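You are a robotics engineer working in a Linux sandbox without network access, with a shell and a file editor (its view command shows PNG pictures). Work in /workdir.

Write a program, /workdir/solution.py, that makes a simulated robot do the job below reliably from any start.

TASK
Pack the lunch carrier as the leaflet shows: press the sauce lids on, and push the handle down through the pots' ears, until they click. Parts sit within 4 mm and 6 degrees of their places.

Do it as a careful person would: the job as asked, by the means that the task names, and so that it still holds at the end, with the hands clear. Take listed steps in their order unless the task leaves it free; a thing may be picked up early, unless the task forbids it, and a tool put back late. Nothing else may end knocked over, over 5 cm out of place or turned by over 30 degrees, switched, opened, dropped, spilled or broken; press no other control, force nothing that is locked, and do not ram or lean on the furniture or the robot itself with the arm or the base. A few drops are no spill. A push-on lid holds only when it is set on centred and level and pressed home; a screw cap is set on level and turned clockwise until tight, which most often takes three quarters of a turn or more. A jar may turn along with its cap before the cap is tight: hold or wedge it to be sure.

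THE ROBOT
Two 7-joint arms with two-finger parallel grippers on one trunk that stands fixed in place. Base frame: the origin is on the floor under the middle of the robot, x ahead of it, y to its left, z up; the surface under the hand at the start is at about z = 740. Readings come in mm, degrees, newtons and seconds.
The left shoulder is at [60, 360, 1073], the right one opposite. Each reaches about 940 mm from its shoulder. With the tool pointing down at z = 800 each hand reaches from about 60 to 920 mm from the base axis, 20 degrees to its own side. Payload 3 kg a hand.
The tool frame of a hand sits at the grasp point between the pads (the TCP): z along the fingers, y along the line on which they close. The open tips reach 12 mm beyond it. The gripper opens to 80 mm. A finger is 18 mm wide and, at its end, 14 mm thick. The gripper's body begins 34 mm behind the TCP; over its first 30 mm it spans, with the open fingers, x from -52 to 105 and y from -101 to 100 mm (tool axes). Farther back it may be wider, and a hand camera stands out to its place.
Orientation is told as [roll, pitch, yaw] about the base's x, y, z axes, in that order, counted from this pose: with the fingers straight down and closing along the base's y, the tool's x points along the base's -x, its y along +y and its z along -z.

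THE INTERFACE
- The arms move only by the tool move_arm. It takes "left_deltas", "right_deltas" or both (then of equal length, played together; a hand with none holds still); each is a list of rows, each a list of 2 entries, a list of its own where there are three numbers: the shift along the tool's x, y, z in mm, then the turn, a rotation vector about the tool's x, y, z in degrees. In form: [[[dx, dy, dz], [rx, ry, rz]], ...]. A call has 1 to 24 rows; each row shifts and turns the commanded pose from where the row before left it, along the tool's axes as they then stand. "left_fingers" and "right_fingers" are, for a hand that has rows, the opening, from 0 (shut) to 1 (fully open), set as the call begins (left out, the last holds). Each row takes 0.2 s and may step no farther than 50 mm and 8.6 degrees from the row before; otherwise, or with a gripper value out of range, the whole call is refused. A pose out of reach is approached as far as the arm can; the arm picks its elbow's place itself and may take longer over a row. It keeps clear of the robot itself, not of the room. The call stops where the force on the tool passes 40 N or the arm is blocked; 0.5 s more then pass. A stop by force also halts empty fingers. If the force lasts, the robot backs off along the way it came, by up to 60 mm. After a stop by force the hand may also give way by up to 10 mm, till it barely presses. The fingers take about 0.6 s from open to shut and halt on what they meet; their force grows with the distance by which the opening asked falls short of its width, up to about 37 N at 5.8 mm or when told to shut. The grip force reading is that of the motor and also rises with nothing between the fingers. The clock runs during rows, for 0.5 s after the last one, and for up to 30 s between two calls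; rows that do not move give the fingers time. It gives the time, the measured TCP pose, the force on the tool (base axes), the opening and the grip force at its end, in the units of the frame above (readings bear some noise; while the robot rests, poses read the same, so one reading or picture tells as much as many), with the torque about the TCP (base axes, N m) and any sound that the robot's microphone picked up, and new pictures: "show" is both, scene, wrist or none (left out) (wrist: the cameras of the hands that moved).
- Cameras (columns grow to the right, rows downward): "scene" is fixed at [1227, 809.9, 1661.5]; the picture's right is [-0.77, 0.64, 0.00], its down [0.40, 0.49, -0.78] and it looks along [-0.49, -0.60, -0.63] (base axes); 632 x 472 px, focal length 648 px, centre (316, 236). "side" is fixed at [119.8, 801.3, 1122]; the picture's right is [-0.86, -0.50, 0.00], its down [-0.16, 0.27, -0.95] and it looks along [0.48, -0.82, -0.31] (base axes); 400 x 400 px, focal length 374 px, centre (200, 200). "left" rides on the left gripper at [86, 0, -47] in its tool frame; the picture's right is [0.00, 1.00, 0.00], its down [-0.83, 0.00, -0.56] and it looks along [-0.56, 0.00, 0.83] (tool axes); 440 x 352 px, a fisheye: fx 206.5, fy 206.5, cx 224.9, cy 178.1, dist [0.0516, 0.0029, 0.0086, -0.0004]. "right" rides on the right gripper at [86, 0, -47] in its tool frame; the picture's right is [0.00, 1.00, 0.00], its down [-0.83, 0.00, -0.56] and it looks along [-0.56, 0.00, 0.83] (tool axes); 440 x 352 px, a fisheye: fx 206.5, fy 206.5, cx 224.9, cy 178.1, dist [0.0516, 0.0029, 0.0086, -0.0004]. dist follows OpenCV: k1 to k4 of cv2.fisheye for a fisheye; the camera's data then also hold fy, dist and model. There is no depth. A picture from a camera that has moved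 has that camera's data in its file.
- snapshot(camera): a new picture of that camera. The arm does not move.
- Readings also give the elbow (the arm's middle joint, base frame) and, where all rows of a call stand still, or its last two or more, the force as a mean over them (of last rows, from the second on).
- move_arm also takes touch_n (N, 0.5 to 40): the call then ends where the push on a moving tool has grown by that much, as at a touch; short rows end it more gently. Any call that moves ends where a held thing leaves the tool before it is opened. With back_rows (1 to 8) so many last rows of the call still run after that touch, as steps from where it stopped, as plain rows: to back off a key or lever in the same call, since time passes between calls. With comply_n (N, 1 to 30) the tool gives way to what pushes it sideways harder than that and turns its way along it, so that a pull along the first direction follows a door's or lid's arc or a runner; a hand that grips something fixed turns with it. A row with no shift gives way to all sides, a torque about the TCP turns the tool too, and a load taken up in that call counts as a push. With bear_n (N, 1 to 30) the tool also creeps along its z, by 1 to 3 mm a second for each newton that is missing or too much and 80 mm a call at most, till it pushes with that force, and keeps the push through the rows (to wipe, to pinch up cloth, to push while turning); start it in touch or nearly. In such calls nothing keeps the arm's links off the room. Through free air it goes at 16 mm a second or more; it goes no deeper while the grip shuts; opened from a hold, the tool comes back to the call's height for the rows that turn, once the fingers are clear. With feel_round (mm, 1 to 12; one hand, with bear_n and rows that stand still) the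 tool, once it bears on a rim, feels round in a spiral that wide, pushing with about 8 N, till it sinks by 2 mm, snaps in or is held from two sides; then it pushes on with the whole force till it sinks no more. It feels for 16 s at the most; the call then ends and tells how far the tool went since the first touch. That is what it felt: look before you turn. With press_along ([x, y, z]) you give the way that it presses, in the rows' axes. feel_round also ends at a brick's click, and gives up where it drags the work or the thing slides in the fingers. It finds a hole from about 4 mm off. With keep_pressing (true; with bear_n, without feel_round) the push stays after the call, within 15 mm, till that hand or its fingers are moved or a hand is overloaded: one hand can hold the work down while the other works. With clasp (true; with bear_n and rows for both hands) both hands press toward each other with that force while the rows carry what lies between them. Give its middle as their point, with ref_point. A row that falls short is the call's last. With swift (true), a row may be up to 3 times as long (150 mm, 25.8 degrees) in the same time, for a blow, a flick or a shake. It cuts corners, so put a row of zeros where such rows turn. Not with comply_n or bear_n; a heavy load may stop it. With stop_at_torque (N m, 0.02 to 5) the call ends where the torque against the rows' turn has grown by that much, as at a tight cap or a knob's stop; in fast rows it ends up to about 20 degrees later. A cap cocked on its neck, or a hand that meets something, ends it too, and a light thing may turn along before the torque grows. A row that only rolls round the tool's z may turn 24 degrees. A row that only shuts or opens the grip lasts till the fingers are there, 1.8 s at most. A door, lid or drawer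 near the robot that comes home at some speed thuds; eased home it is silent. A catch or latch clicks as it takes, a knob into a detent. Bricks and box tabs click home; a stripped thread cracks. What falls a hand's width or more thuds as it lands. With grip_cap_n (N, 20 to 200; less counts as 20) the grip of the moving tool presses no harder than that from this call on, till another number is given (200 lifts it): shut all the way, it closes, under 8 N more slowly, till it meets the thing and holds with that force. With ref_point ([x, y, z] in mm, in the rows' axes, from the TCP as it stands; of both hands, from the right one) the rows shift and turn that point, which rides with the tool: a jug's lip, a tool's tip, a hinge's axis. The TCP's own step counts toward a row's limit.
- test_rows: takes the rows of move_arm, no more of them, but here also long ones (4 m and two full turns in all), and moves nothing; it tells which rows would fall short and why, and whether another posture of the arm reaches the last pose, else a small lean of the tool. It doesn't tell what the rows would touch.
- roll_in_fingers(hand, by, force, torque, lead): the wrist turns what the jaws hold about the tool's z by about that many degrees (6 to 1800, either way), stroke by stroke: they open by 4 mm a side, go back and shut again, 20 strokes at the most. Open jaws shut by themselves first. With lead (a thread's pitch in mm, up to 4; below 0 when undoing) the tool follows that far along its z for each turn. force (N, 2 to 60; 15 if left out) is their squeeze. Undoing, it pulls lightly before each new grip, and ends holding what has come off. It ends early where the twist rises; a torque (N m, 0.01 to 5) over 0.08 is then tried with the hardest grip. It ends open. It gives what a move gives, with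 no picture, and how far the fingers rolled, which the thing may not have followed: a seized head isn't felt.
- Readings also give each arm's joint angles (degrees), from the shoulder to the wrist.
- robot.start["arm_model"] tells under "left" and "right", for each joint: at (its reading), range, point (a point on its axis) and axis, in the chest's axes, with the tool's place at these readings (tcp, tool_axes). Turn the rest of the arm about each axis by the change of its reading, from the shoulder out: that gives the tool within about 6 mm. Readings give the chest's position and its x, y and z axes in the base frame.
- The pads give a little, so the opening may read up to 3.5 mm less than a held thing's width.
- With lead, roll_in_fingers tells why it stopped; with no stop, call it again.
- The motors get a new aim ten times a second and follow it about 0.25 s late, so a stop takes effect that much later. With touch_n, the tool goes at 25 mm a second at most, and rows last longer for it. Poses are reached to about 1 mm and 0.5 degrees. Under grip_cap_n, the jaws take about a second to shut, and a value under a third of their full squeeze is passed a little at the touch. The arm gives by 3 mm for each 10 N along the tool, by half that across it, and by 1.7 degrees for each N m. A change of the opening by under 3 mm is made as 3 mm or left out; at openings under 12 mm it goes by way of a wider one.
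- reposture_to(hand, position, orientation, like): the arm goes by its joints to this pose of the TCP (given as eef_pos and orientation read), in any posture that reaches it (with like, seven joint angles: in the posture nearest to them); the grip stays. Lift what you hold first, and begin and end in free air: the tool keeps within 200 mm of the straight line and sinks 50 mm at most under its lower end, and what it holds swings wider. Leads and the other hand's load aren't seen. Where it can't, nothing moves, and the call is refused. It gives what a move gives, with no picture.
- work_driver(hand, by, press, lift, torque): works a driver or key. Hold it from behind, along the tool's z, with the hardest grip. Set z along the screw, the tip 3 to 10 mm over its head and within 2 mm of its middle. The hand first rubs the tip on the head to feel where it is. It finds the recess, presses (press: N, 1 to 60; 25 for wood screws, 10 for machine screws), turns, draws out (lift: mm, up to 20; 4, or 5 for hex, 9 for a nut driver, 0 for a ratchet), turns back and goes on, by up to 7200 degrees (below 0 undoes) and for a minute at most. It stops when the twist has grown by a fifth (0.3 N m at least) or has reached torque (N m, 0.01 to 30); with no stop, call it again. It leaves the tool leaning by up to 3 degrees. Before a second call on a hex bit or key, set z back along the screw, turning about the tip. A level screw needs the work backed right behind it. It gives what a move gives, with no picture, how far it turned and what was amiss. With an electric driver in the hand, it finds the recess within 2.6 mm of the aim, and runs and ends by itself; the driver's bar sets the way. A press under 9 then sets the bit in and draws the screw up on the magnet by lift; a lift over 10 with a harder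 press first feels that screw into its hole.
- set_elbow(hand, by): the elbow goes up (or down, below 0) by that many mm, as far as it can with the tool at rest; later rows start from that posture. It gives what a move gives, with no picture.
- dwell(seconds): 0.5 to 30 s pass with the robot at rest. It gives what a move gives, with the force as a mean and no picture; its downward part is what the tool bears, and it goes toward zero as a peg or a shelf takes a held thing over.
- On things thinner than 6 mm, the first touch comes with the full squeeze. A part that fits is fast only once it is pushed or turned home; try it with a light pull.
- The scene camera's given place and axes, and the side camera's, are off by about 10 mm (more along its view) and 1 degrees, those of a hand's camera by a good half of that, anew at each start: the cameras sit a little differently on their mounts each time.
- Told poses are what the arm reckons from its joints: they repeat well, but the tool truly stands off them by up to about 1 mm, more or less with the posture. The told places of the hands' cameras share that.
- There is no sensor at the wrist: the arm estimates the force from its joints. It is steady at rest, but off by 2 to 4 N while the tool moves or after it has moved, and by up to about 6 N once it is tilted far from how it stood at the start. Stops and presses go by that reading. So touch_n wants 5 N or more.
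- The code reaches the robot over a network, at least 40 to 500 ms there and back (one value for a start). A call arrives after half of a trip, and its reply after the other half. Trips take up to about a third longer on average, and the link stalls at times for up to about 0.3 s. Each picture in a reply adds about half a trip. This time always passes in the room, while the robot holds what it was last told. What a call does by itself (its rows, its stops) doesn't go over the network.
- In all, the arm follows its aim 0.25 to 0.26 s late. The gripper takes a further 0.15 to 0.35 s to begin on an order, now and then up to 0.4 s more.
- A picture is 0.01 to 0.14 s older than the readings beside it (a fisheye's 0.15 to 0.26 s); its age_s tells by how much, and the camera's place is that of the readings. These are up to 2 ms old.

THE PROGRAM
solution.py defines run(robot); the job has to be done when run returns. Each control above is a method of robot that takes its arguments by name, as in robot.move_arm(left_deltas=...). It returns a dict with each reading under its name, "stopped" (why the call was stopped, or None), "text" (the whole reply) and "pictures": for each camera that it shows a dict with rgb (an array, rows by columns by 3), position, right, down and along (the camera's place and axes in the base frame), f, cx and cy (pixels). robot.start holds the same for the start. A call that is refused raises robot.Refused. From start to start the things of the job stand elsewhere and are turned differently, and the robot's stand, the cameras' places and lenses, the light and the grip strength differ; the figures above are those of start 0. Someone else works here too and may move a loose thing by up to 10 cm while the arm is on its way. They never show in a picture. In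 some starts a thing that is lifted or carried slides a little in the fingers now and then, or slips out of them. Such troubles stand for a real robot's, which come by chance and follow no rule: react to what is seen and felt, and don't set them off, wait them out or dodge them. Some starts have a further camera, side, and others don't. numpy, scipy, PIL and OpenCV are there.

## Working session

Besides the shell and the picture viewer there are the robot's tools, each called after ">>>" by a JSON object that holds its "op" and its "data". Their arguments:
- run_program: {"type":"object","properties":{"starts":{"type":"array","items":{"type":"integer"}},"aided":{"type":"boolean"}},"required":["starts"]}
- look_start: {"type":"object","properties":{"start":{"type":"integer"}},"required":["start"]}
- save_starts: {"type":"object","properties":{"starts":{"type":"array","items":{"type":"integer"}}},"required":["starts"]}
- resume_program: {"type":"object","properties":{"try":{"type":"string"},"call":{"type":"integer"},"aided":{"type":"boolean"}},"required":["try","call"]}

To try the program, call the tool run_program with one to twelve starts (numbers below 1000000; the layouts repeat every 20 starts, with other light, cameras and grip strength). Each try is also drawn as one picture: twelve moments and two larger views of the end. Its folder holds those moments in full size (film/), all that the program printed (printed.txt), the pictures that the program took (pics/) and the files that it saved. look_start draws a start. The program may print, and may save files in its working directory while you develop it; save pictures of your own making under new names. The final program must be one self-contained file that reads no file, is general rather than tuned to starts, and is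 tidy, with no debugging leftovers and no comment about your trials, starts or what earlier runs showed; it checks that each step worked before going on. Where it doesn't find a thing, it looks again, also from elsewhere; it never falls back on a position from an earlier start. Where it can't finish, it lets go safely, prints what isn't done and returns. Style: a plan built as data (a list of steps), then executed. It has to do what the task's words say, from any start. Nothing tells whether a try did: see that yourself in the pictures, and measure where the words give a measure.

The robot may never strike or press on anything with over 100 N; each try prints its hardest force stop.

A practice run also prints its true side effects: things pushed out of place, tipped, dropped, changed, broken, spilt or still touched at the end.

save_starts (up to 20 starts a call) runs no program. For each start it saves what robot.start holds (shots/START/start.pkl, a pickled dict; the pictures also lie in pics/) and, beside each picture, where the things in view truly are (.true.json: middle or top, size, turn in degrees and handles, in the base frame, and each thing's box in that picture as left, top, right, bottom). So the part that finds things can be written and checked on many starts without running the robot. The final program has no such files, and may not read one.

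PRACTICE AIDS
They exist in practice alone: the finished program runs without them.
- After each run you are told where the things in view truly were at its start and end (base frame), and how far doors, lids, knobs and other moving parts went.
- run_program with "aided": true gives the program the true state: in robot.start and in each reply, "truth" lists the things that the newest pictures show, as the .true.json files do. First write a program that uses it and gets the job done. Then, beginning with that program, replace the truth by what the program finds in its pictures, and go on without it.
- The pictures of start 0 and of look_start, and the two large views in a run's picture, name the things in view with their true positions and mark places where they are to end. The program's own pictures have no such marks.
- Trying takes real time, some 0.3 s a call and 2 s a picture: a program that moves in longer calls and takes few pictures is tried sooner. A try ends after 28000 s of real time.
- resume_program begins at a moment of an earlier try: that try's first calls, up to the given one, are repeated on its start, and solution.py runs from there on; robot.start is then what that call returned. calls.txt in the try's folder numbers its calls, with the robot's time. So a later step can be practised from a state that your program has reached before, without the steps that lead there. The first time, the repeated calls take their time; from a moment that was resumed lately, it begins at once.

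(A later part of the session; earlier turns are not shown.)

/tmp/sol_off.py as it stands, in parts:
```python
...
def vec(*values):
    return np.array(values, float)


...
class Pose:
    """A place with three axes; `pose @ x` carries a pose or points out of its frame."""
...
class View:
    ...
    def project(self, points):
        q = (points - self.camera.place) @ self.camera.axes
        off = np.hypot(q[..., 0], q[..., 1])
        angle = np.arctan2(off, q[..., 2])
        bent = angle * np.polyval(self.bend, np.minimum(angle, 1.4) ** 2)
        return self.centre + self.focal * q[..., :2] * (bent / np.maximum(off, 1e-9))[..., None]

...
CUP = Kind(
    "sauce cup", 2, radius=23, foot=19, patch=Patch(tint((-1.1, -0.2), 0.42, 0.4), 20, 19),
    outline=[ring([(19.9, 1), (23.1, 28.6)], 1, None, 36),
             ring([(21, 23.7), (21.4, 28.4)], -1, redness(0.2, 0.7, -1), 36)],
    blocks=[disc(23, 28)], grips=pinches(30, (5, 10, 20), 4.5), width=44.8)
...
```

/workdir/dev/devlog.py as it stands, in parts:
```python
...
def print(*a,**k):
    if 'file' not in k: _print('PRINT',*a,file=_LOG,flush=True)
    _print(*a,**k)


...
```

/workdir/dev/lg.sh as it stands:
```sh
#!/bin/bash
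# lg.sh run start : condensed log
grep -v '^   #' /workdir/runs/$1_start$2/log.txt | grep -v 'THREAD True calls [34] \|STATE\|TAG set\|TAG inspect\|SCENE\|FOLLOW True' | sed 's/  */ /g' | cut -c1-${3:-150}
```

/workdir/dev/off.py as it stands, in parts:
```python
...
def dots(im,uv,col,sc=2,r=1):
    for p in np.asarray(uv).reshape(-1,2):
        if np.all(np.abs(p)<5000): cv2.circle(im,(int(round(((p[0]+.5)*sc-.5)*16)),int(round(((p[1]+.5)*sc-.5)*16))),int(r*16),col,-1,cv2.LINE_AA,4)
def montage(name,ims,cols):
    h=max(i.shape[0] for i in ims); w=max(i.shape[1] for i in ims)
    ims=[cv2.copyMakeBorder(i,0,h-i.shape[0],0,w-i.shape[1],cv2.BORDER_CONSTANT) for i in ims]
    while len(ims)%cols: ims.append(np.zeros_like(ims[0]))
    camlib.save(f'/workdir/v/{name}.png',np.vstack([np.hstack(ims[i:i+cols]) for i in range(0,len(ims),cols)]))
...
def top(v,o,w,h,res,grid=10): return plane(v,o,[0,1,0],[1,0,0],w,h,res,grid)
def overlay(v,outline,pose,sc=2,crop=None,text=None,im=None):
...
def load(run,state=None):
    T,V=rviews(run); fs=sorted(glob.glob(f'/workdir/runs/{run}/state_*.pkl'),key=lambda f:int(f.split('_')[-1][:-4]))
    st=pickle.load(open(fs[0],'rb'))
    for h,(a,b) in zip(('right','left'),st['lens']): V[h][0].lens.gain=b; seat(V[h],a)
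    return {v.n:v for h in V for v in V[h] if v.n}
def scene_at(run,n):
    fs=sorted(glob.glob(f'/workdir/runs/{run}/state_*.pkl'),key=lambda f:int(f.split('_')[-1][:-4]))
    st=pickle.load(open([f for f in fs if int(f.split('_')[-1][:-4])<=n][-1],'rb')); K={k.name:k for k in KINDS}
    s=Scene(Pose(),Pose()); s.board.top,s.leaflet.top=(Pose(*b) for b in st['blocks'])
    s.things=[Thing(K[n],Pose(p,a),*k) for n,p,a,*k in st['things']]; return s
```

View /workdir/runs/025_start515/film.png

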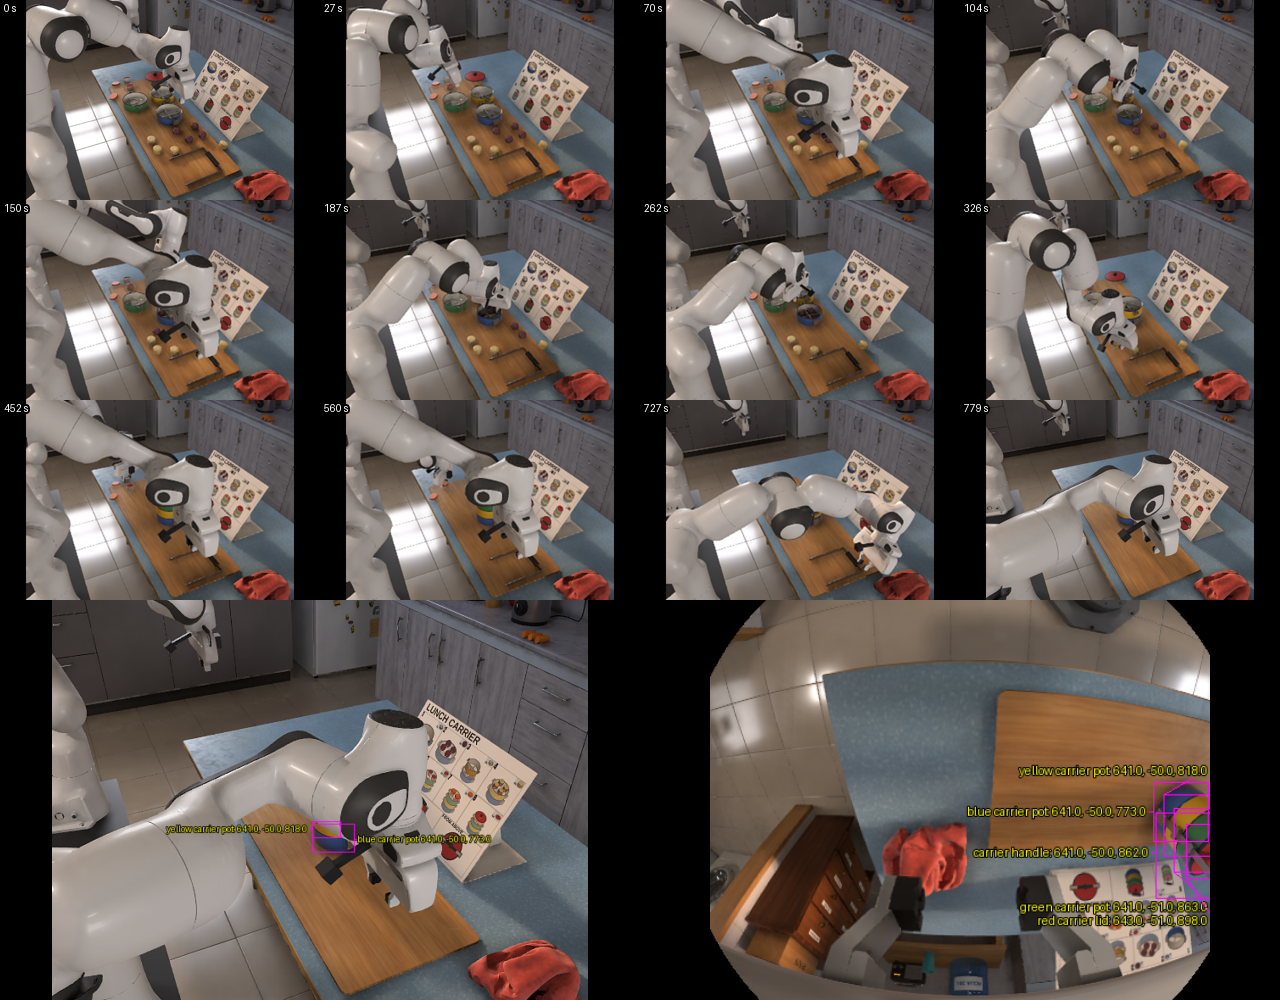

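```bash
cd /workdir/dev; python3 - <<'E'
import pickle,glob,numpy as np
np.set_printoptions(precision=1,suppress=True)
fs=sorted(glob.glob('/workdir/runs/025_start515/state_*.pkl'),key=lambda f:int(f.split('_')[-1][:-4]))
for f in fs[10:15]:
    st=pickle.load(open(f,'rb')); print(f)
    for n,p,a,pk,d in st['things']:
        if not d: print('  ',n,p,np.degrees(np.arccos(a[2,2])).round(1),pk,d)
E
for s in 501 508 509; do echo == $s; ./lg.sh 025 $s 190 | grep -B3 -A4 PRINT | head -30; done
```

```text
/workdir/runs/025_start515/state_215.pkl
   green pot [521.4 124.6 748. ] 0.1 False False
   red lid [746.7 368.7 747.9] 0.2 False False
   handle [ 679.7 -384.5  756. ] 90.0 False False
   sauce cup [ 845.6 -245.5  740. ] 0.0 False False
   sauce cup [565.  389.1 744.9] 16.9 False False
   sauce lid [441.1 261.8 746.4] 18.9 False False
   sauce lid [494.6 394.9 743.3] 11.5 False False
/workdir/runs/025_start515/state_233.pkl
   red lid [746.7 368.7 747.9] 0.2 False False
   handle [ 679.7 -384.5  756. ] 90.0 False False
   sauce cup [ 845.6 -245.5  740. ] 0.0 False False
   sauce cup [565.  389.1 744.9] 16.9 False False
   sauce lid [441.1 261.8 746.4] 18.9 False False
   sauce lid [494.6 394.9 743.3] 11.5 False False
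/workdir/runs/025_start515/state_251.pkl
   red lid [746.7 368.7 747.9] 0.2 False False
   handle [ 679.7 -384.5  756. ] 90.0 False False
   sauce cup [ 845.6 -245.5  740. ] 0.0 False False
   sauce lid [441.1 261.8 746.4] 18.9 False False
   sauce lid [495.2 395.2 743.1] 8.4 False False
/workdir/runs/025_start515/state_267.pkl
   red lid [746.9 368.6 747.9] 0.2 False False
   handle [ 679.9 -386.2  756. ] 90.0 False False
   sauce cup [554.4 300.5 748. ] 0.0 False False
   sauce lid [441.  261.7 746.2] 18.6 False False
   sauce lid [494.8 394.8 743.3] 11.3 False False
/workdir/runs/025_start515/state_284.pkl
   red lid [746.9 368.6 747.9] 0.2 False False
   handle [ 679.9 -386.2  756. ] 90.0 False False
   sauce lid [441.6 261.9 746.7] 19.2 False False
   sauce lid [495.2 394.9 744. ] 11.9 False False
== 501
LOWER short 0.1 end [642.4 -70.4 842.4]y-89.7t0.1 is [641.6 -70.8 842.5]y-89.8t0.3
CHECK sauce cup err [-1.4 -1.1 -0. ]y0.0t0.0 agree 0.79 shift [-0.4 0.5] | true-est [-0.5 0.2 0.6] tilt 0
TAG take left cost 18 sauce cup[560.6 209.9 748.2]y-0.0t0.0 pick [557.4 213.1 778.2]rpy[ -0. -5. -45.] put [ 641.8 -125.3 872.4]rpy[ -0. -5. -89.]
PRINT a sauce cup into each ring of the green pot: the sauce cup can't be made out from near
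TAG survey sauce cup
TAG take left cost 17 sauce cup[608.9 154.5 748. ]y-0.0t0.0 pick [605.7 157.7 778. ]rpy[ -0. -5. -45.] put [ 641.4 -124.6 872.4]rpy[ -0. -5. -89.]
TOOK True sauce cup[608.9 154.8 747.7]y-45.0t0.0 | true-est [-0.9 0.2 26.3] tilt 0
HOLD sauce cup slide 0.0 agree 0.37 used False | true-est [ 0.5 -0.1 0.8] tilt 0
--
LOWER short -2.1 end [640. -99.1 944.3]y90.8t0.1 is [638.9 -99.2 942.3]y90.9t0.2
TAG press
PRESS True z 945.6
PRINT The lunch carrier is packed.
cpu 27.1
== 508
LOWER short -0.7 end [ 615.8 -241.5 798. ]y135.7t0.2 is [ 615.5 -241.3 804.8]y135.7t0.3
CHECK corn slice err [-0.6 -0.1 -0. ]y0.0t0.0 agree 0.88 shift [ 0. -0.5] | true-est [0. 0. 0.] tilt 0
TAG take right cost 32 corn slice[ 491.1 -394.6 748. ]y0.0t0.0 pick [ 486.7 -397.1 775. ]rpy[-0. -7. 30.] put [ 666.4 -244. 824.9]rpy[ 0. -7. 46.]
PRINT a corn slice into each quarter of the yellow pot: the corn slice can't be made out from near
TAG survey corn slice
TAG take right cost 30 corn slice[ 472.7 -503.9 748. ]y0.0t0.0 pick [ 467.7 -503.9 775. ]rpy[ 0. -7. -0.] put [ 667.5 -244.3 824.9]rpy[ 0. -7. 46.]
TOOK True corn slice[ 472.5 -503.1 748. ]y0.0t0.0 | true-est [-0.5 0.1 25. ] tilt 0
HOLD corn slice slide 0.0 agree 0.80 used False | true-est [ 0.1 -1.1 -0.1] tilt 1
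--
TAG aside [520. 2. 748.]y-90.0t0.0
LOWER short -1.0 end [520. 2. 748.]y-90.0t0.0 is [520.4 2.3 747. ]y-89.9t0.2
TAG take right cost 7 red lid[520.4 2.3 748. ]y-90.0t0.0 pick [520.4 2.3 774. ]rpy[ 0. 0. 90.] put [ 644.3 -269.4 909.4]rpy[ 0. 0. 61.]
PRINT the red lid onto the green pot: the right hand did not arrive: stopped in row 6 (right hand): the held thing left the tool; the commanded pose is now the measured one
TAG survey red lid
TAG take right cost 7 red lid[519.2 3.8 747.6]y-0.0t0.1 pick [519.2 3.8 773.6]rpy[-0. 0. 75.] put [ 645.6 -269.3 909.4]rpy[ 0. 0. 61.]
TOOK True red lid[518. 4.4 747.7]y75.0t0.2 | true-est [-0.1 0.6 24.8] tilt 0
HOLD red lid slide 0.0 agree 0.78 used False | true-est [0.3 0.4 0.7] tilt 0
--
PRESS False z 947.5
TAG press
PRESS True z 947.7
PRINT The lunch carrier is packed.
cpu 28.7
== 509
TAG begin
TAG take right cost 30 potato[ 596.8 -251. 747.8]y-0.0t0.0 pick [ 591.8 -251. 772.3]rpy[ 0. -7. -0.] put [625.1 -32.5 777. ]rpy[-0. -7. 55.]
PRINT a potato into each quarter of the blue pot: the fingers met something on their way to the potato
TAG survey potato
TAG take right cost 31 potato[ 673.4 -246.3 747.7]y-0.0t0.0 pick [ 674.7 -251.1 772.2]rpy[ -0. -7. 105.] put [624.9 -32.8 777. ]rpy[-0. -7. 56.]
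TOOK True potato[ 674.2 -246.6 748. ]y105.0t0.0 | true-est [-0.2 1.6 24.6] tilt 0
HOLD potato slide 0.0 agree 0.71 used False | true-est [1.8 0.7 0. ] tilt 0
--
THREAD True calls 8 is [606.9 -59.6 942.5]y-169.4t0.1
TAG press
PRESS True z 945.6
PRINT The lunch carrier is packed.
cpu 28.2
```

```bash
cd /workdir/dev; cat off.py; grep -n 'SCENE' /workdir/runs/025_start515/log.txt | cut -c1-1200
```

```text
import glob, json, os, sys, pickle, numpy as np, cv2, time
import camlib, rec
src=''.join(open(f).read() for f in sorted(glob.glob('/workdir/dev/src/*.py')))
open('/tmp/sol_off.py','w').write(src)
exec(compile(src,'/tmp/sol_off.py','exec'),globals())
np.set_printoptions(precision=2,suppress=True,linewidth=200)
def canvas(v,sc=2): return cv2.resize(np.clip(v.rgb*v.lens.gain,0,255).astype(np.uint8),None,fx=sc,fy=sc,interpolation=cv2.INTER_CUBIC)
def dots(im,uv,col,sc=2,r=1):
    for p in np.asarray(uv).reshape(-1,2):
        if np.all(np.abs(p)<5000): cv2.circle(im,(int(round(((p[0]+.5)*sc-.5)*16)),int(round(((p[1]+.5)*sc-.5)*16))),int(r*16),col,-1,cv2.LINE_AA,4)
def montage(name,ims,cols):
    h=max(i.shape[0] for i in ims); w=max(i.shape[1] for i in ims)
    ims=[cv2.copyMakeBorder(i,0,h-i.shape[0],0,w-i.shape[1],cv2.BORDER_CONSTANT) for i in ims]
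    while len(ims)%cols: ims.append(np.zeros_like(ims[0]))
    camlib.save(f'/workdir/v/{name}.png',np.vstack([np.hstack(ims[i:i+cols]) for i in range(0,len(ims),cols)]))
def plane(v,o,ex,ey,w,h,res,grid=10):
    gx,gy=np.meshgrid(np.arange(-w/2,w/2,res),np.arange(-h/2,h/2,res))
    im=np.clip(v.colours(np.asarray(o,float)+gx[...,None]*np.asarray(ex)+gy[...,None]*np.asarray(ey)),0,255).astype(np.uint8).copy()
    if grid:
        for g in np.arange(-(w//2//grid)*grid,w/2+1,grid):
            for k in np.arange(-(h//2//grid)*grid,h/2+1,grid):
                cv2.circle(im,(int(round((g+w/2)/res)),int(round((k+h/2)/res))),2 if (g==0 or k==0) else 1,(0,255,255),-1)
    return im
def top(v,o,w,h,res,grid=10): return plane(v,o,[0,1,0],[1,0,0],w,h,res,grid)
def overlay(v,outline,pose,sc=2,crop=None,text=None,im=None):
    im=canvas(v,sc) if im is None else im; P=[]
    for s in outline:
        e=Edges(v,s,pose,2); uv=v.project(pose@e.points); P.append(uv)
        dots(im,uv[e.good],(0,255,0),sc,1); dots(im,uv[e.visible&~e.good],(255,0,255),sc,1)
    if crop:
        c=(np.concatenate(P).mean(0)*sc).astype(int); im=cv2.getRectSubPix(im,(crop,crop),(float(c[0]),float(c[1])))
    if text: cv2.putText(im,text,(3,14),0,.45,(255,255,0),1)
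    return im
def rviews(run):
    R=rec.load(run); out={}
    for h in ('right','left'):
        L=Lens(); out[h]=[]
        for n,name,kw,r in R:
            if 'rgb' in (r.get('pictures') or {}).get(h,{}):
                ro,pi,ya=r[h+'_orientation']
                v=View(r['pictures'][h],Pose(r[h+'_eef_pos'],attitude(ya,pi,ro)),r[h+'_finger_gap'],L); v.tag=r['tag'] or 'start'; v.n=n; v.truth=r.get('truth'); v.hand=h; out[h].append(v)
        if out[h]: L.balance(out[h][1:4] or out[h])
    return R[0][3].get('truth'),out
def seat(views,x):
    views[0].lens.seat=np.array(x)
    for v in views: v.reseat()
def tpose(t):
    return upright(vec(*t['centre'][:2],t['centre'][2]-t['size'][2]/2),t['yaw'])
def load(run,state=None):
    T,V=rviews(run); fs=sorted(glob.glob(f'/workdir/runs/{run}/state_*.pkl'),key=lambda f:int(f.split('_')[-1][:-4]))
    st=pickle.load(open(fs[0],'rb'))
    for h,(a,b) in zip(('right','left'),st['lens']): V[h][0].lens.gain=b; seat(V[h],a)
    return {v.n:v for h in V for v in V[h] if v.n}
def scene_at(run,n):
    fs=sorted(glob.glob(f'/workdir/runs/{run}/state_*.pkl'),key=lambda f:int(f.split('_')[-1][:-4]))
    st=pickle.load(open([f for f in fs if int(f.split('_')[-1][:-4])<=n][-1],'rb')); K={k.name:k for k in KINDS}
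    s=Scene(Pose(),Pose()); s.board.top,s.leaflet.top=(Pose(*b) for b in st['blocks'])
    s.things=[Thing(K[n],Pose(p,a),*k) for n,p,a,*k in st['things']]; return s
40:SCENE blue pot[639.1 -49.9 747.6]y90.0t0.1 yellow pot[682.  125.1 748.1]y-90.0t0.2 green pot[521.2 125.2 748. ]y-90.0t0.0 red lid[746.3 369.1 747.9]y-0.0t0.1 handle[ 679.2 -385.8  756. ]y89.6t90.0 potato[ 644.9 -243.1  748. ]y0.0t0.0 potato[ 716.7 -243.3  748.1]y-0.0t0.0 potato[ 716.  -174.8  747.9]y-0.0t0.0 potato[ 618.7 -168.7  747.7]y0.0t0.0 corn slice[ 553.3 -278.5  748.1]y0.0t0.0 corn slice[ 765.9 -335.5  745.2]y-0.0t18.0 corn slice[ 486.8 -174.7  748. ]y-0.0t0.0 corn slice[ 487.3 -242.6  748. ]y0.0t0.0 sauce cup[554.2 301.3 748. ]y0.0t0.0 sauce cup[564.9 389.8 744.2]y-0.1t16.5 sauce lid[440.7 262.3 746.5]y-0.0t18.6 sauce lid[494.3 395.4 743.3]y-0.2t11.1 seats [array([-1.1,  3. ,  2.2, -0.2, -0.3, -0. ]), array([-6. , -4.1, 12.4,  0. ,  0.2, -0.1])]
97:SCENE yellow pot[682.5 124.1 747.9]y90.0t0.1 green pot[521.4 124.6 748. ]y90.0t0.1 red lid[746.7 368.7 747.9]y-0.0t0.2 handle[ 679.6 -385.8  756. ]y89.8t90.0 potato[ 717.  -243.5  748. ]y-0.0t0.0 potato[ 716.5 -175.7  747.9]y-0.0t0.0 potato[ 533.3 -131.7  747.9]y0.0t0.0 corn slice[ 553.7 -278.9  748.1]y-0.0t0.0 corn slice[ 765.9 -335.7  745.3]y-0.0t17.9 corn slice[ 487.  -175.2  748.1]y0.0t0.0 corn slice[ 487.5 -243.2  748. ]y-0.0t0.0 sauce cup[554.7 301.1 748. ]y0.0t0.0 sauce cup[565.  389.1 744.9]y-0.3t16.9 sauce lid[441.1 261.8 746.4]y0.0t18.9 sauce lid[494.6 394.9 743.3]y-0.1t11.5
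399:SCENE red lid[746.9 368.6 747.9]y-0.0t0.2 handle[ 679.9 -386.2  756. ]y89.6t90.0 sauce cup[554.4 300.5 748. ]y0.0t0.0 sauce lid[441.  261.7 746.2]y0.0t18.6 sauce lid[494.8 394.8 743.3]y-0.1t11.3
```

```bash
cd /workdir/dev; grep -n -A12 'TAG take right cost 46 corn' /workdir/runs/025_start515/log.txt | cut -c1-200; python3 - <<'E'
from off import *
V=load('025_start515'); ns=[n for n in V if 195<=n<=205]; print(ns)
s=scene_at('025_start515',200)
print(s.leaflet.top.place,s.leaflet.top.yaw)
ims=[]
for n in ns[:3]:
    v=V[n]; im=overlay(v,CUP.outline,Pose((845.6,-245.5,740)),2)
    dots(im,v.project(s.leaflet.top@vec(*[(x,y,0) for x in (-160,-80,0) for y in np.linspace(-230,230,24)])),(255,0,0),2,2)
    ims.append(im)
montage('a',ims[:2],2)
E
```

```text
295:TAG take right cost 46 corn slice[ 766.6 -335.8  745.7]y-0.0t19.0 pick [ 770.7 -335.6  772.8]rpy[-0. 12.  0.] put [663.3 -73.5 824. ]rpy[  0.  -7. -46.]
296-   #199 r t376 n12  {'fingers': 0.58} [771.1, -335.3, 902.7] [-0.3, 12.2, 0.5] F [-0.1, -0.9, -0.1] g 46.6 0.2
297-   #200 r t376 n1  {'show': 'wrist'} [771.0, -335.3, 902.8] [-0.3, 12.2, 0.0] F [0.2, -0.5, -0.1] g 46.6 0.0
298-   #201 r t378 n6   [780.0, -335.9, 811.3] [0.4, 11.6, 0.1] F [-1.3, -0.6, 1.4] g 46.6 0.0
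299-   #202 r t379 n1  {'show': 'wrist'} [780.1, -335.9, 811.6] [0.4, 11.5, 0.1] F [-1.4, -0.5, 1.3] g 46.6 0.1
300-   #203 r t380 n1   [775.6, -335.4, 793.1] [0.2, 11.0, 0.1] F [-0.7, 0.0, 0.2] g 46.6 0.1
301-   #204 r t382 n8  {'touch_n': 7} [771.5, -335.4, 772.1] [0.2, 11.1, 0.1] F [0.6, -0.9, 1.4] g 46.6 0.1
302-   #205 r t384 n5  {'grip_cap_n': 20.0, 'fingers': 0.0} [771.4, -335.3, 772.1] [0.2, 11.1, 0.1] F [0.7, -1.1, 1.6] g 35.6 15.5
303-   #206 r t386 n6   [771.6, -335.5, 797.1] [0.2, 11.1, 0.1] F [-1.1, -0.4, 0.1] g 35.6 16.1
304-TOOK True corn slice[ 767.5 -335.6  745.4]y-0.0t17.9 | true-est [ 0.5  0.7 24.2] tilt 18
305-TAG set corn slice
306-   #207 r t389 n11   [628.0, -109.6, 922.9] [0.1, -6.7, -45.2] F [-0.2, -0.5, 0.0] g 35.6 15.8
307-   #208 r t390 n1  {'show': 'wrist'} [628.3, -109.5, 922.6] [0.0, -6.7, -45.2] F [-0.1, -0.2, 0.1] g 35.6 15.9
[198, 200, 202]
[ 916.04 -105.    862.87] 0.0
```

View /workdir/v/a.png

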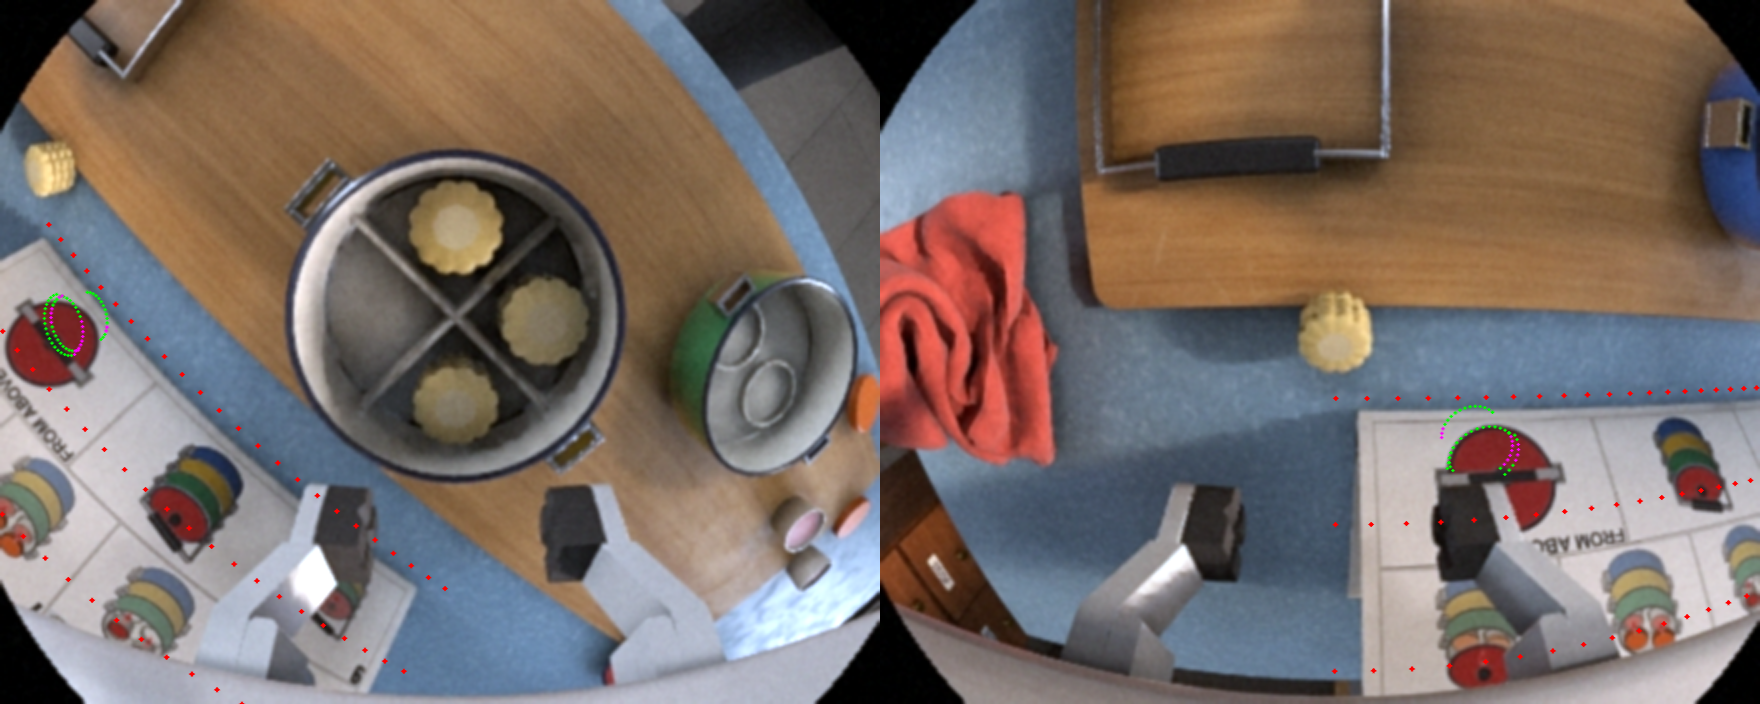

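```bash
cd /workdir/dev; grep -n -B10 -A6 'PRINT a potato' /workdir/runs/025_start509/log.txt | cut -c1-260; grep SCENE /workdir/runs/025_start509/log.txt | cut -c1-700;  ./lg.sh 025 509 190 | grep potato | head -30
```

```text
40-SCENE blue pot[606.2 -59.8 748. ]y10.3t0.0 yellow pot[683.3 123.  748.1]y-90.0t0.2 green pot[522.6 123.1 748. ]y-90.0t0.0 red lid[753.9 327.5 747.7]y-0.0t0.1 handle[ 679.3 -386.6  756. ]y89.9t90.0 potato[ 826.6 -346.7  740. ]y0.0t0.0 potato[ 673.4 -246.   7
41-STATE 38
42-TAG take right cost 30 potato[ 596.8 -251.   747.8]y-0.0t0.0 pick [ 591.8 -251.   772.3]rpy[ 0. -7. -0.] put [625.1 -32.5 777. ]rpy[-0. -7. 55.]
43-   #39 l t92 n21   [479.8, 519.9, 1038.8] [-0.4, -0.1, 0.2] F [0.7, -0.7, -0.9] g 80.0 0.1
44-   #40 r t95 n12  {'fingers': 0.6} [591.9, -250.5, 901.6] [-0.1, -6.9, 0.0] F [-0.2, -0.6, 0.3] g 48.0 0.0
45-   #41 r t96 n1  {'show': 'wrist'} [591.7, -250.8, 901.7] [-0.1, -7.0, 0.1] F [0.2, -0.4, -0.1] g 48.0 0.1
46-   #42 r t98 n6   [585.6, -251.3, 812.3] [-0.1, -7.0, 0.1] F [0.6, -1.0, 0.9] g 48.0 0.1
47-   #43 r t99 n1  {'show': 'wrist'} [585.6, -251.3, 812.6] [-0.1, -7.0, 0.1] F [0.7, -1.1, 0.9] g 48.0 0.2
48-   #44 r t100 n1   [588.9, -250.4, 792.8] [0.0, -7.0, 0.0] F [-1.9, -0.6, 3.1] g 48.0 0.0
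49-   #45 r t102 n8  {'touch_n': 7} [589.0, -250.6, 792.8] [0.0, -7.0, 0.1] F [0.6, 0.8, 0.5] g 48.0 0.1 stopped in row 3 (right hand): the force on the tool changed by as much as was asked; the commanded pose now lies on the row's line, as far along as t
50:PRINT a potato into each quarter of the blue pot: the fingers met something on their way to the potato
51-   #46 r t104 n5  {'fingers': 0.68} [589.1, -250.6, 792.8] [-0.1, -7.0, 0.1] F [0.7, 0.8, 0.2] g 54.0 0.0
52-   #47 r t106 n7   [583.0, -250.9, 837.1] [-0.1, -7.0, 0.1] F [1.3, -1.7, -0.4] g 54.0 0.1
53-TAG survey potato
54-   #48 r t108 n9  {'fingers': 1.0} [619.7, -140.2, 1010.7] [0.1, 14.8, 0.1] F [1.6, -0.8, -1.2] g 80.0 0.1
55-   #49 r t109 n1  {'show': 'wrist'} [619.8, -140.6, 1010.4] [0.2, 14.8, 0.0] F [1.4, -0.6, -1.0] g 80.0 0.1
56-   #50 r t112 n9  {'fingers': 1.0} [619.4, -360.5, 1010.4] [0.0, 15.0, -0.4] F [0.6, 1.1, -0.6] g 80.0 0.2
SCENE blue pot[606.2 -59.8 748. ]y10.3t0.0 yellow pot[683.3 123.  748.1]y-90.0t0.2 green pot[522.6 123.1 748. ]y-90.0t0.0 red lid[753.9 327.5 747.7]y-0.0t0.1 handle[ 679.3 -386.6  756. ]y89.9t90.0 potato[ 826.6 -346.7  740. ]y0.0t0.0 potato[ 673.4 -246.   747.7]y-0.0t0.0 potato[ 596.8 -251.   747.8]y-0.0t0.0 potato[ 646.2 -176.5  747.8]y0.0t0.0 corn slice[ 751.2 -179.6  747.9]y-0.0t0.0 corn slice[ 475.  -175.7  747.9]y-0.0t0.0 corn slice[ 559.8 -177.   748. ]y-0.0t0.0 corn slice[ 539.9 -236.8  748. ]y0.0t0.0 sauce cup[573.1 271.5 748.1]y-0.0t0.0 sauce cup[560.  332.8 747.9]y-0.0t0.0 sauce lid[454.  394.3 743. ]y-0.0t11.2 sauce lid[474.9 256.8 747.6]y-0.0t0.0 seats [array([ 2.8, -5.3, 12.1,  
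SCENE yellow pot[683.4 122.6 747.9]y-90.0t0.1 green pot[522.3 123.  747.8]y-90.0t0.0 red lid[754.  327.6 747.8]y0.0t0.0 handle[ 679.4 -386.8  756. ]y90.0t90.0 potato[ 826.5 -347.5  740. ]y-0.0t0.0 potato[ 673.4 -246.3  747.7]y-0.0t0.0 potato[ 601.7 -221.5  747.8]y-0.0t0.0 potato[ 645.7 -177.3  747.8]y-0.0t0.0 corn slice[ 750.4 -180.4  748. ]y-0.0t0.0 corn slice[ 475.  -176.2  747.8]y-0.0t0.0 corn slice[ 559.7 -177.4  748. ]y0.0t0.0 corn slice[ 539.9 -237.1  748.1]y0.0t0.0 sauce cup[573.4 271.1 748. ]y0.0t0.0 sauce cup[560.  333.1 748. ]y-0.0t0.0 sauce lid[454.2 394.2 742.9]y0.0t11.5 sauce lid[475.9 257.  747.8]y0.0t0.0
TAG take right cost 30 potato[ 596.8 -251. 747.8]y-0.0t0.0 pick [ 591.8 -251. 772.3]rpy[ 0. -7. -0.] put [625.1 -32.5 777. ]rpy[-0. -7. 55.]
PRINT a potato into each quarter of the blue pot: the fingers met something on their way to the potato
TAG survey potato
TAG take right cost 31 potato[ 673.4 -246.3 747.7]y-0.0t0.0 pick [ 674.7 -251.1 772.2]rpy[ -0. -7. 105.] put [624.9 -32.8 777. ]rpy[-0. -7. 56.]
TOOK True potato[ 674.2 -246.6 748. ]y105.0t0.0 | true-est [-0.2 1.6 24.6] tilt 0
HOLD potato slide 0.0 agree 0.71 used False | true-est [1.8 0.7 0. ] tilt 0
CHECK potato err [ 1.9 0.6 -0. ]y0.0t0.0 agree 0.81 shift [-0.4 -0.2] | true-est [-0.3 1.7 0.1] tilt 0
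TAG take right cost 38 potato[ 646.6 -177.8 748. ]y0.0t0.0 pick [ 645.3 -182.6 772.5]rpy[ 0. -7. 75.] put [633.2 -78.9 777. ]rpy[ 0. -7. -35.]
TOOK True potato[ 645.5 -177.5 747.8]y75.0t0.0 | true-est [ 1.5 2.5 25.8] tilt 1
HOLD potato slide 0.0 agree 0.65 used False | true-est [ 1.1 -1.6 0.6] tilt 1
CHECK potato err [ 0.9 -2.8 0. ]y0.0t0.0 agree 0.82 shift [-0.9 0.2] | true-est [0.9 0.5 0.1] tilt 0
TAG nudge right cost 112 potato[638.1 -83.5 752.5]y-34.8t0.0 pick [633.9 -80.7 783.5]rpy[ -0. 7. 145.] put [632.6 -78. 783.5]rpy[ -0. 7. 145.]
CHECK potato err [-0.8 -1.2 -0. ]y0.0t0.0 agree 0.86 shift [-0.7 0.5] | true-est [0.4 0.6 0.1] tilt 0
TAG take right cost 35 potato[ 602. -221.5 748. ]y-0.0t0.0 pick [ 605.5 -225. 772.5]rpy[ 0. -7. 135.] put [578.5 -40.6 777. ]rpy[ -0. -7. 145.]
TOOK True potato[ 601.7 -221.1 747.8]y135.0t0.0 | true-est [-0.7 0.1 25.8] tilt 1
HOLD potato slide 0.0 agree 0.74 used False | true-est [0.3 0.5 0.5] tilt 1
CHECK potato err [-1.7 -0.4 -0. ]y0.0t0.0 agree 0.84 shift [-0.3 0.7] | true-est [0.6 1.2 0.1] tilt 0
TAG take right cost 14 potato[ 826.5 -347.5 740. ]y-0.0t0.0 pick [ 822.2 -350. 764.5]rpy[ 0. -14. 30.] put [450.7 3.5 772.5]rpy[ 0. -14. 30.]
TOOK True potato[ 826.8 -345. 740.2]y30.0t0.0 | true-est [-1.8 1. 25.4] tilt 162
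TAG take right cost 45 potato[456.2 6.6 748. ]y30.0t0.0 pick [451.4 5.4 772.5]rpy[ 0. 7. -165.] put [587.5 -86.5 777. ]rpy[-0. 7. 55.]
TOOK True potato[455.4 5.6 748.1]y-165.0t0.0 | true-est [-0.4 1.4 24.5] tilt 162
HOLD potato slide 0.0 agree 0.60 used False | true-est [1.1 0.4 0. ] tilt 162
CHECK potato err [-0.2 -0.5 0. ]y0.0t0.0 agree 0.83 shift [-0.4 0.9] | true-est [1.1 0.7 1.1] tilt 162
```

```bash
cd /workdir/dev; cat x_dr.py; python3 x_dr.py 025 | head -60; cat x_dc.py; python3 x_dc.py 025 | head -40
```

```text
import sys,glob,numpy as np,pickle,re
for run in sorted(glob.glob(f'/workdir/runs/{sys.argv[1]}*')):
    f=open(run+'/replies.pkl','rb'); R=[]
    while True:
        try: R.append(pickle.load(f))
        except EOFError: break
    tags={}; tag=None
    for l in open(run+'/log.txt'):
        if l.startswith('TAG'): tag=' '.join(l[4:].split()[:3])
        m=re.match(r'\s+#(\d+)',l)
        if m: tags[int(m.group(1))]=tag
    last={}; out=[]
    for n,name,kw,r in R:
        for t in r.get('truth') or []:
            k=t['name'].split()[0]; z={'blue':773,'yellow':818,'green':863,'red':898}.get(k)
            if z and abs(t['centre'][2]-z)<2:
                c=np.array(t['centre'][:2]).astype(int)
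                if k not in last: out.append(f'{k[0].upper()}={(c-last["blue"]).tolist() if k!="blue" else c.tolist()}')
                elif (c!=last[k]).any(): out.append(f'{k[0]}{(c-last[k]).tolist()}@{n}{"P" if "bear_n" in kw else ""}'.replace(' ',''))
                last[k]=c
    print(run[-3:],' '.join(out))
500 B=[640, -50] Y=[0, 0] G=[2, 0] y[0,-1]@265P y[0,1]@266P b[1,0]@300P y[1,-1]@300P b[0,-1]@302P g[1,-1]@302P R=[3, -2]
501 B=[640, -100] Y=[0, 0] y[1,0]@121 G=[1, 0] b[0,-1]@332P g[1,-1]@332P g[-1,0]@333P R=[2, 0] g[1,0]@348 r[1,0]@348 b[1,1]@373P g[0,1]@373P r[0,1]@373P
502 B=[678, -46] Y=[0, 1] y[1,0]@123 G=[1, 0] g[1,-1]@266P y[0,-1]@301P y[0,1]@302P b[1,-1]@304P y[0,-1]@304P R=[2, -1] r[-1,1]@320 b[0,1]@339 y[0,1]@345P r[1,0]@345P y[1,0]@346P
504 B=[640, -150] Y=[0, 0] G=[1, 0] y[0,-1]@287P y[1,0]@310P y[0,1]@311P R=[0, -1] g[0,1]@347 r[0,1]@347
506 B=[640, -150] Y=[0, 1] G=[1, 0] g[-1,0]@217 g[1,0]@274P g[0,1]@297P g[0,-1]@312 R=[1, 1] g[1,1]@367 r[1,0]@367 r[0,1]@369 g[0,1]@373 r[1,0]@379P r[-1,0]@380P
508 B=[642, -269] Y=[1, 1] y[1,0]@121 y[0,-1]@226 G=[2, -2] R=[3, 0] r[-1,0]@374 b[1,0]@390 g[1,0]@394 r[1,0]@394 b[0,-1]@405 y[0,-2]@405 g[0,-2]@405 r[1,-3]@405 y[1,0]@406P g[1,0]@406P r[0,1]@406P b[0,-1]@407P g[-1,0]@407P
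509 B=[606, -58] Y=[1, 0] G=[1, 0] g[1,0]@325P g[0,-1]@347P g[0,1]@348P R=[0, -1] b[1,0]@392P r[1,0]@392P
510 B=[640, -200] Y=[0, 0] G=[1, 0] g[0,-1]@231 y[1,0]@288P g[1,0]@288P y[-1,0]@289P y[1,0]@323P g[0,1]@323P y[0,1]@324P R=[2, 1] b[1,0]@378P r[1,0]@378P g[1,0]@379P g[-1,0]@380
514 B=[585, -46] Y=[1, 0] y[1,0]@140 y[-2,-1]@141 y[1,0]@142 G=[0, 0] g[0,-1]@359P g[0,1]@360P g[0,-1]@361P b[1,0]@362P g[1,0]@362P g[-1,0]@363P R=[-2, -1] g[0,1]@395 b[-1,0]@397 b[1,0]@406P
515 B=[640, -50] Y=[0, 0] G=[0, -1] y[0,-1]@355P g[1,0]@370 R=[3, -1] y[0,1]@390 b[1,0]@396P y[1,0]@396P
516 B=[640, -50] Y=[0, 0] G=[1, -1] g[1,0]@231 y[1,0]@326P R=[1, -2]
519 B=[640, -250] Y=[0, 0] G=[0, -1] g[1,0]@263P g[-1,0]@264P g[1,0]@298P g[1,0]@328 R=[2, 1] y[1,0]@346 r[1,0]@346 y[-1,0]@347 y[1,0]@352 b[1,0]@353P g[0,1]@353P
import sys,glob,numpy as np,pickle,re
for run in sorted(glob.glob(f'/workdir/runs/{sys.argv[1]}*')):
    f=open(run+'/replies.pkl','rb'); R=[]
    while True:
        try: R.append(pickle.load(f))
        except EOFError: break
    last={}; out=[]; G=None
    for n,name,kw,r in R:
        for t in r.get('truth') or []:
            if 'green' in t['name']: G=t
        for t in r.get('truth') or []:
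            if 'chilli' in t['name'] and abs(t['centre'][2]-857)<2:
                a=np.radians(G['yaw']); d=30*np.array([np.cos(a),np.sin(a)]); c=np.array(t['centre'][:2]); s=np.sign((c-G['centre'][:2])@d)
                k='ab'[int(s>0)]; e=c-G['centre'][:2]-s*d
                if k not in last: out.append(f'{k.upper()}={np.round(e).astype(int).tolist()}@{n}')
                elif (c!=last[k]).any(): out.append(f'{k}{(c-last[k]).astype(int).tolist()}@{n}{"P" if "bear_n" in kw else ""}'.replace(' ',''))
                last[k]=c
        if r.get('heard'): out.append(f'<{r["heard"]}@{n}>')
    print(run[-3:],' '.join(out))
500 A=[2, 0]@224 B=[1, 0]@241 b[1,1]@259 b[1,-2]@265P <snap@265> b[-1,1]@266P a[0,-1]@300P a[0,-1]@302P b[0,-1]@302P a[0,-1]@303P b[1,0]@303P <snap@303> a[-1,1]@305 <snap@344>
501 B=[1, -1]@223 A=[1, 0]@260 a[2,-2]@297P <snap@297> a[-1,1]@298P a[0,1]@299 b[1,-1]@332P a[0,-1]@332P <snap@332> b[-1,1]@334 <snap@373> a[0,1]@374P
502 A=[1, -2]@225 B=[1, 0]@242 b[1,-1]@266P <snap@266> b[-1,0]@268 a[1,-1]@301P b[0,-2]@301P b[1,0]@302P a[-1,0]@303P a[1,0]@304P <snap@304> a[-2,1]@306 a[1,0]@345P <snap@345>
504 B=[0, 0]@222 A=[-1, 0]@263 a[0,-1]@287P b[1,-1]@287P <snap@287> b[-1,1]@289 a[1,1]@310P <snap@310> a[-1,0]@312 a[0,1]@356P <snap@356> a[1,0]@357P a[-1,0]@358
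506 A=[1, 0]@233 a[-2,0]@234 B=[1, 1]@250 b[1,0]@274P a[1,1]@274P <snap@274> a[-1,0]@275P b[1,0]@296P <snap@296> b[-1,0]@297P a[0,-1]@312 a[2,1]@367 b[0,1]@368 a[0,1]@370 b[1,0]@379P <snap@379> b[-1,0]@380P
508 A=[1, 0]@243 B=[0, 0]@260 <snap@284> b[1,1]@319P <snap@319> a[0,1]@320P a[0,-1]@390 a[0,1]@393 a[1,0]@394 b[0,-2]@405 a[0,-3]@405 <snap@405> b[1,0]@406P a[0,1]@406P
509 A=[2, -2]@271 B=[-1, 0]@288 b[-1,-1]@319 b[2,-1]@325P <snap@325> b[-1,1]@327 a[1,-1]@347P b[0,-1]@347P <snap@347> a[0,1]@349 a[-1,0]@383 a[1,0]@392P <snap@392> a[0,-1]@393P a[0,1]@394
510 A=[0, 0]@247 B=[1, 2]@264 a[1,0]@282 b[1,-1]@288P a[1,0]@288P <snap@288> a[-1,0]@289P b[1,1]@323P <snap@323> b[-1,0]@324P b[1,0]@378P a[1,0]@378P <snap@378>
514 A=[-1, -1]@271 a[1,0]@288 B=[1, 1]@288 b[0,-2]@312P <snap@312> b[0,1]@314 a[1,-1]@359P a[0,1]@360P a[0,-1]@361P a[1,-1]@362P <snap@362> a[0,1]@363P a[-2,0]@364 <snap@406>
515 A=[0, 0]@247 B=[0, 0]@280 b[1,0]@281 a[1,0]@317P b[1,-1]@317P <snap@317> b[-1,0]@319 a[1,-1]@355P <snap@355> a[-1,0]@356P a[1,0]@370 b[1,0]@370 a[0,1]@396P b[0,1]@396P <snap@396>
516 <thud@150> A=[1, 0]@249 B=[0, 1]@266 b[1,0]@284 a[0,-1]@290P b[1,-2]@290P <snap@290> b[0,1]@291P b[-1,0]@292 <snap@326> <thud@337> <snap@437> b[0,1]@438P
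519 A=[1, -1]@222 B=[1, 0]@239 b[1,1]@263P <snap@263> b[-1,0]@264P a[1,1]@298P <snap@298> a[0,-1]@300 b[2,1]@328 a[1,1]@328 <snap@353>
```

```bash
cd /workdir/dev; for s in 500 508 510; do echo == $s; grep -B2 -A3 'TAG press' /workdir/runs/025_start$s/log.txt | cut -c1-170 | head -48; done
```

```text
== 500
   #263 l t544 n11  {'fingers': 0.0} [645.2, -79.6, 932.1] [-0.1, 0.1, -90.2] F [-0.8, 0.9, 0.7] g 0.0 0.1
   #264 l t546 n6   [644.5, -79.5, 895.8] [-0.1, 0.1, -90.2] F [-0.9, 2.1, 0.8] g 0.0 0.0
TAG press
   #265 l t548 n9  {'bear_n': 24} [645.7, -80.5, 887.0] [0.3, -0.1, -90.1] F [-4.9, 4.6, 24.5] g 0.0 0.0 heard: snap
   #266 l t550 n4  {'bear_n': 6} [645.1, -79.9, 887.3] [0.1, 0.0, -90.2] F [-0.2, -0.4, 5.1] g 0.0 0.1
PRESS True z 887.3
--
   #298 l t612 n9  {'fingers': 0.0} [647.2, -21.3, 933.0] [-0.3, -0.1, -89.3] F [-0.3, 1.7, -0.9] g 0.0 2.3
   #299 l t614 n6   [646.5, -21.2, 895.3] [-0.3, 0.0, -89.4] F [-0.1, 0.6, 0.7] g 0.0 1.8
TAG press
   #300 l t617 n9  {'bear_n': 24} [647.2, -21.7, 891.1] [-0.2, 0.2, -89.4] F [-5.7, 7.5, 22.9] g 0.0 1.8
   #301 l t618 n4  {'bear_n': 6} [647.1, -21.7, 891.6] [-0.3, 0.0, -89.4] F [-1.7, 2.6, 7.6] g 0.0 2.1
PRESS False z 891.6
   #302 l t622 n14  {'bear_n': 8} [643.9, -19.8, 888.4] [0.1, -0.2, -89.4] F [2.0, 1.5, 6.6] g 0.0 2.0
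TAG press
   #303 l t624 n9  {'bear_n': 24} [644.7, -19.9, 886.7] [0.3, -0.3, -89.4] F [-2.2, 5.7, 23.0] g 0.0 2.4 heard: snap
   #304 l t626 n4  {'bear_n': 6} [644.1, -19.8, 887.3] [0.1, -0.2, -89.4] F [2.3, 1.3, 6.1] g 0.0 1.9
PRESS True z 887.3
--
   #342 r t715 n2  {'touch_n': 7} [640.0, -51.5, 946.9] [0.1, 0.1, 90.2] F [0.2, 1.0, -1.8] g 39.6 0.0
   #343 r t717 n5  {'grip_cap_n': 200, 'fingers': 0.0} [640.1, -51.4, 947.0] [0.0, 0.1, 90.2] F [0.1, 1.8, -0.9] g 14.1 30.2
TAG press
   #344 r t720 n9  {'bear_n': 24} [640.1, -49.7, 945.6] [-0.3, 0.1, 90.1] F [0.0, 2.5, 22.4] g 14.1 29.9 heard: snap
   #345 r t721 n4  {'bear_n': 6} [640.2, -49.7, 945.6] [-0.2, 0.0, 90.1] F [-0.2, 3.6, 6.7] g 14.1 30.4
PRESS True z 945.6
== 508
   #282 r t556 n6  {'fingers': 0.0} [642.9, -240.1, 933.2] [-0.1, 0.1, 91.9] F [1.8, 0.7, 1.3] g 14.0 0.0
   #283 r t558 n6   [643.6, -240.0, 895.7] [0.0, 0.0, 91.9] F [0.6, 0.7, 0.9] g 0.0 21.4
TAG press
   #284 r t561 n9  {'bear_n': 24} [644.3, -239.3, 885.7] [-0.5, 0.1, 91.8] F [-1.0, -2.0, 24.3] g 0.0 22.5 heard: snap
   #285 r t562 n4  {'bear_n': 6} [644.1, -239.3, 886.1] [-0.3, 0.0, 91.9] F [2.7, -0.1, 7.3] g 0.0 21.6
PRESS True z 886.1
--
   #317 r t622 n6  {'fingers': 0.0} [644.5, -300.9, 932.6] [0.1, 0.1, 90.5] F [2.4, 0.0, -0.5] g 15.7 0.1
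   #318 r t624 n6   [644.4, -300.0, 895.4] [0.1, 0.1, 90.5] F [1.6, 0.1, 2.2] g 0.0 11.6
TAG press
   #319 r t627 n9  {'bear_n': 24} [645.3, -299.4, 885.8] [-0.3, 0.1, 90.5] F [-1.2, -2.7, 24.2] g 0.0 11.3 heard: snap
   #320 r t628 n4  {'bear_n': 6} [645.3, -299.4, 886.3] [-0.1, 0.0, 90.5] F [2.0, -0.7, 6.1] g 0.0 12.1
PRESS True z 886.3
--
   #401 r t798 n2  {'touch_n': 7} [643.7, -269.4, 947.9] [0.3, 0.1, 90.9] F [0.5, 0.4, 1.2] g 40.5 0.0
   #402 r t801 n5  {'grip_cap_n': 200, 'fingers': 0.0} [644.1, -269.7, 947.6] [0.3, 0.1, 90.9] F [0.3, 0.5, 1.1] g 14.0 35.7
TAG press
   #403 r t803 n9  {'bear_n': 24} [645.3, -269.8, 947.3] [0.0, 0.1, 90.8] F [0.1, 2.4, 22.6] g 14.0 35.6
   #404 r t805 n4  {'bear_n': 6} [644.3, -269.8, 947.5] [-0.1, 0.1, 90.9] F [3.1, 1.7, 4.7] g 14.0 35.8
PRESS False z 947.5
   #405 r t806 n3   [643.4, -271.4, 948.2] [0.3, -0.2, 91.0] F [0.8, 2.1, -7.4] g 14.0 36.1 heard: snap
TAG press
   #406 r t808 n9  {'bear_n': 24} [643.7, -270.7, 947.7] [0.0, 0.0, 90.9] F [-9.5, 4.3, 24.5] g 14.0 36.0
   #407 r t810 n4  {'bear_n': 6} [643.5, -270.8, 947.7] [0.0, 0.0, 91.0] F [-3.5, 3.0, 5.9] g 14.0 35.5
PRESS True z 947.7
== 510
   #286 r t610 n6  {'fingers': 0.0} [641.5, -171.5, 932.5] [0.3, 0.2, 90.6] F [-2.3, -0.3, 3.4] g 7.7 0.1
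   #287 r t612 n6   [642.0, -172.0, 895.4] [0.4, 0.2, 90.6] F [-0.5, 0.7, 2.2] g 0.0 0.1
TAG press
   #288 r t615 n9  {'bear_n': 24} [643.3, -171.1, 886.9] [-0.2, 0.1, 90.7] F [-1.9, -1.1, 22.8] g 0.0 0.1 heard: snap
   #289 r t616 n4  {'bear_n': 6} [642.7, -171.1, 887.2] [0.1, 0.1, 90.6] F [1.5, 1.4, 6.1] g 0.0 0.1
PRESS True z 887.2
--
   #321 r t682 n6  {'fingers': 0.0} [642.6, -230.2, 933.1] [0.1, 0.3, 89.8] F [0.6, 1.4, 1.5] g 6.1 0.1
   #322 r t684 n6   [642.7, -230.3, 895.3] [0.1, 0.3, 89.8] F [-0.1, 0.5, 1.0] g 0.0 5.6
TAG press
   #323 r t686 n9  {'bear_n': 24} [643.7, -230.1, 886.6] [0.0, 0.1, 89.8] F [-6.5, -2.5, 24.9] g 0.0 6.1 heard: snap
   #324 r t688 n4  {'bear_n': 6} [643.4, -230.1, 887.0] [0.2, 0.1, 89.8] F [-0.4, -0.6, 6.6] g 0.0 6.0
PRESS True z 887.0
--
   #376 r t811 n2  {'touch_n': 7} [642.1, -198.9, 946.6] [0.3, -0.1, 89.8] F [1.5, 1.7, 3.7] g 39.7 0.0
   #377 r t813 n5  {'grip_cap_n': 200, 'fingers': 0.0} [642.1, -199.0, 946.9] [0.3, -0.1, 89.8] F [1.0, 1.9, 4.2] g 14.1 32.7
TAG press
   #378 r t816 n9  {'bear_n': 24} [641.3, -198.8, 945.5] [0.0, -0.1, 89.8] F [-5.5, -2.5, 23.5] g 14.1 33.4 heard: snap
   #379 r t817 n4  {'bear_n': 6} [641.4, -198.9, 945.6] [0.0, -0.1, 89.8] F [-2.1, 0.3, 6.4] g 14.1 32.9
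PRESS True z 945.6
```

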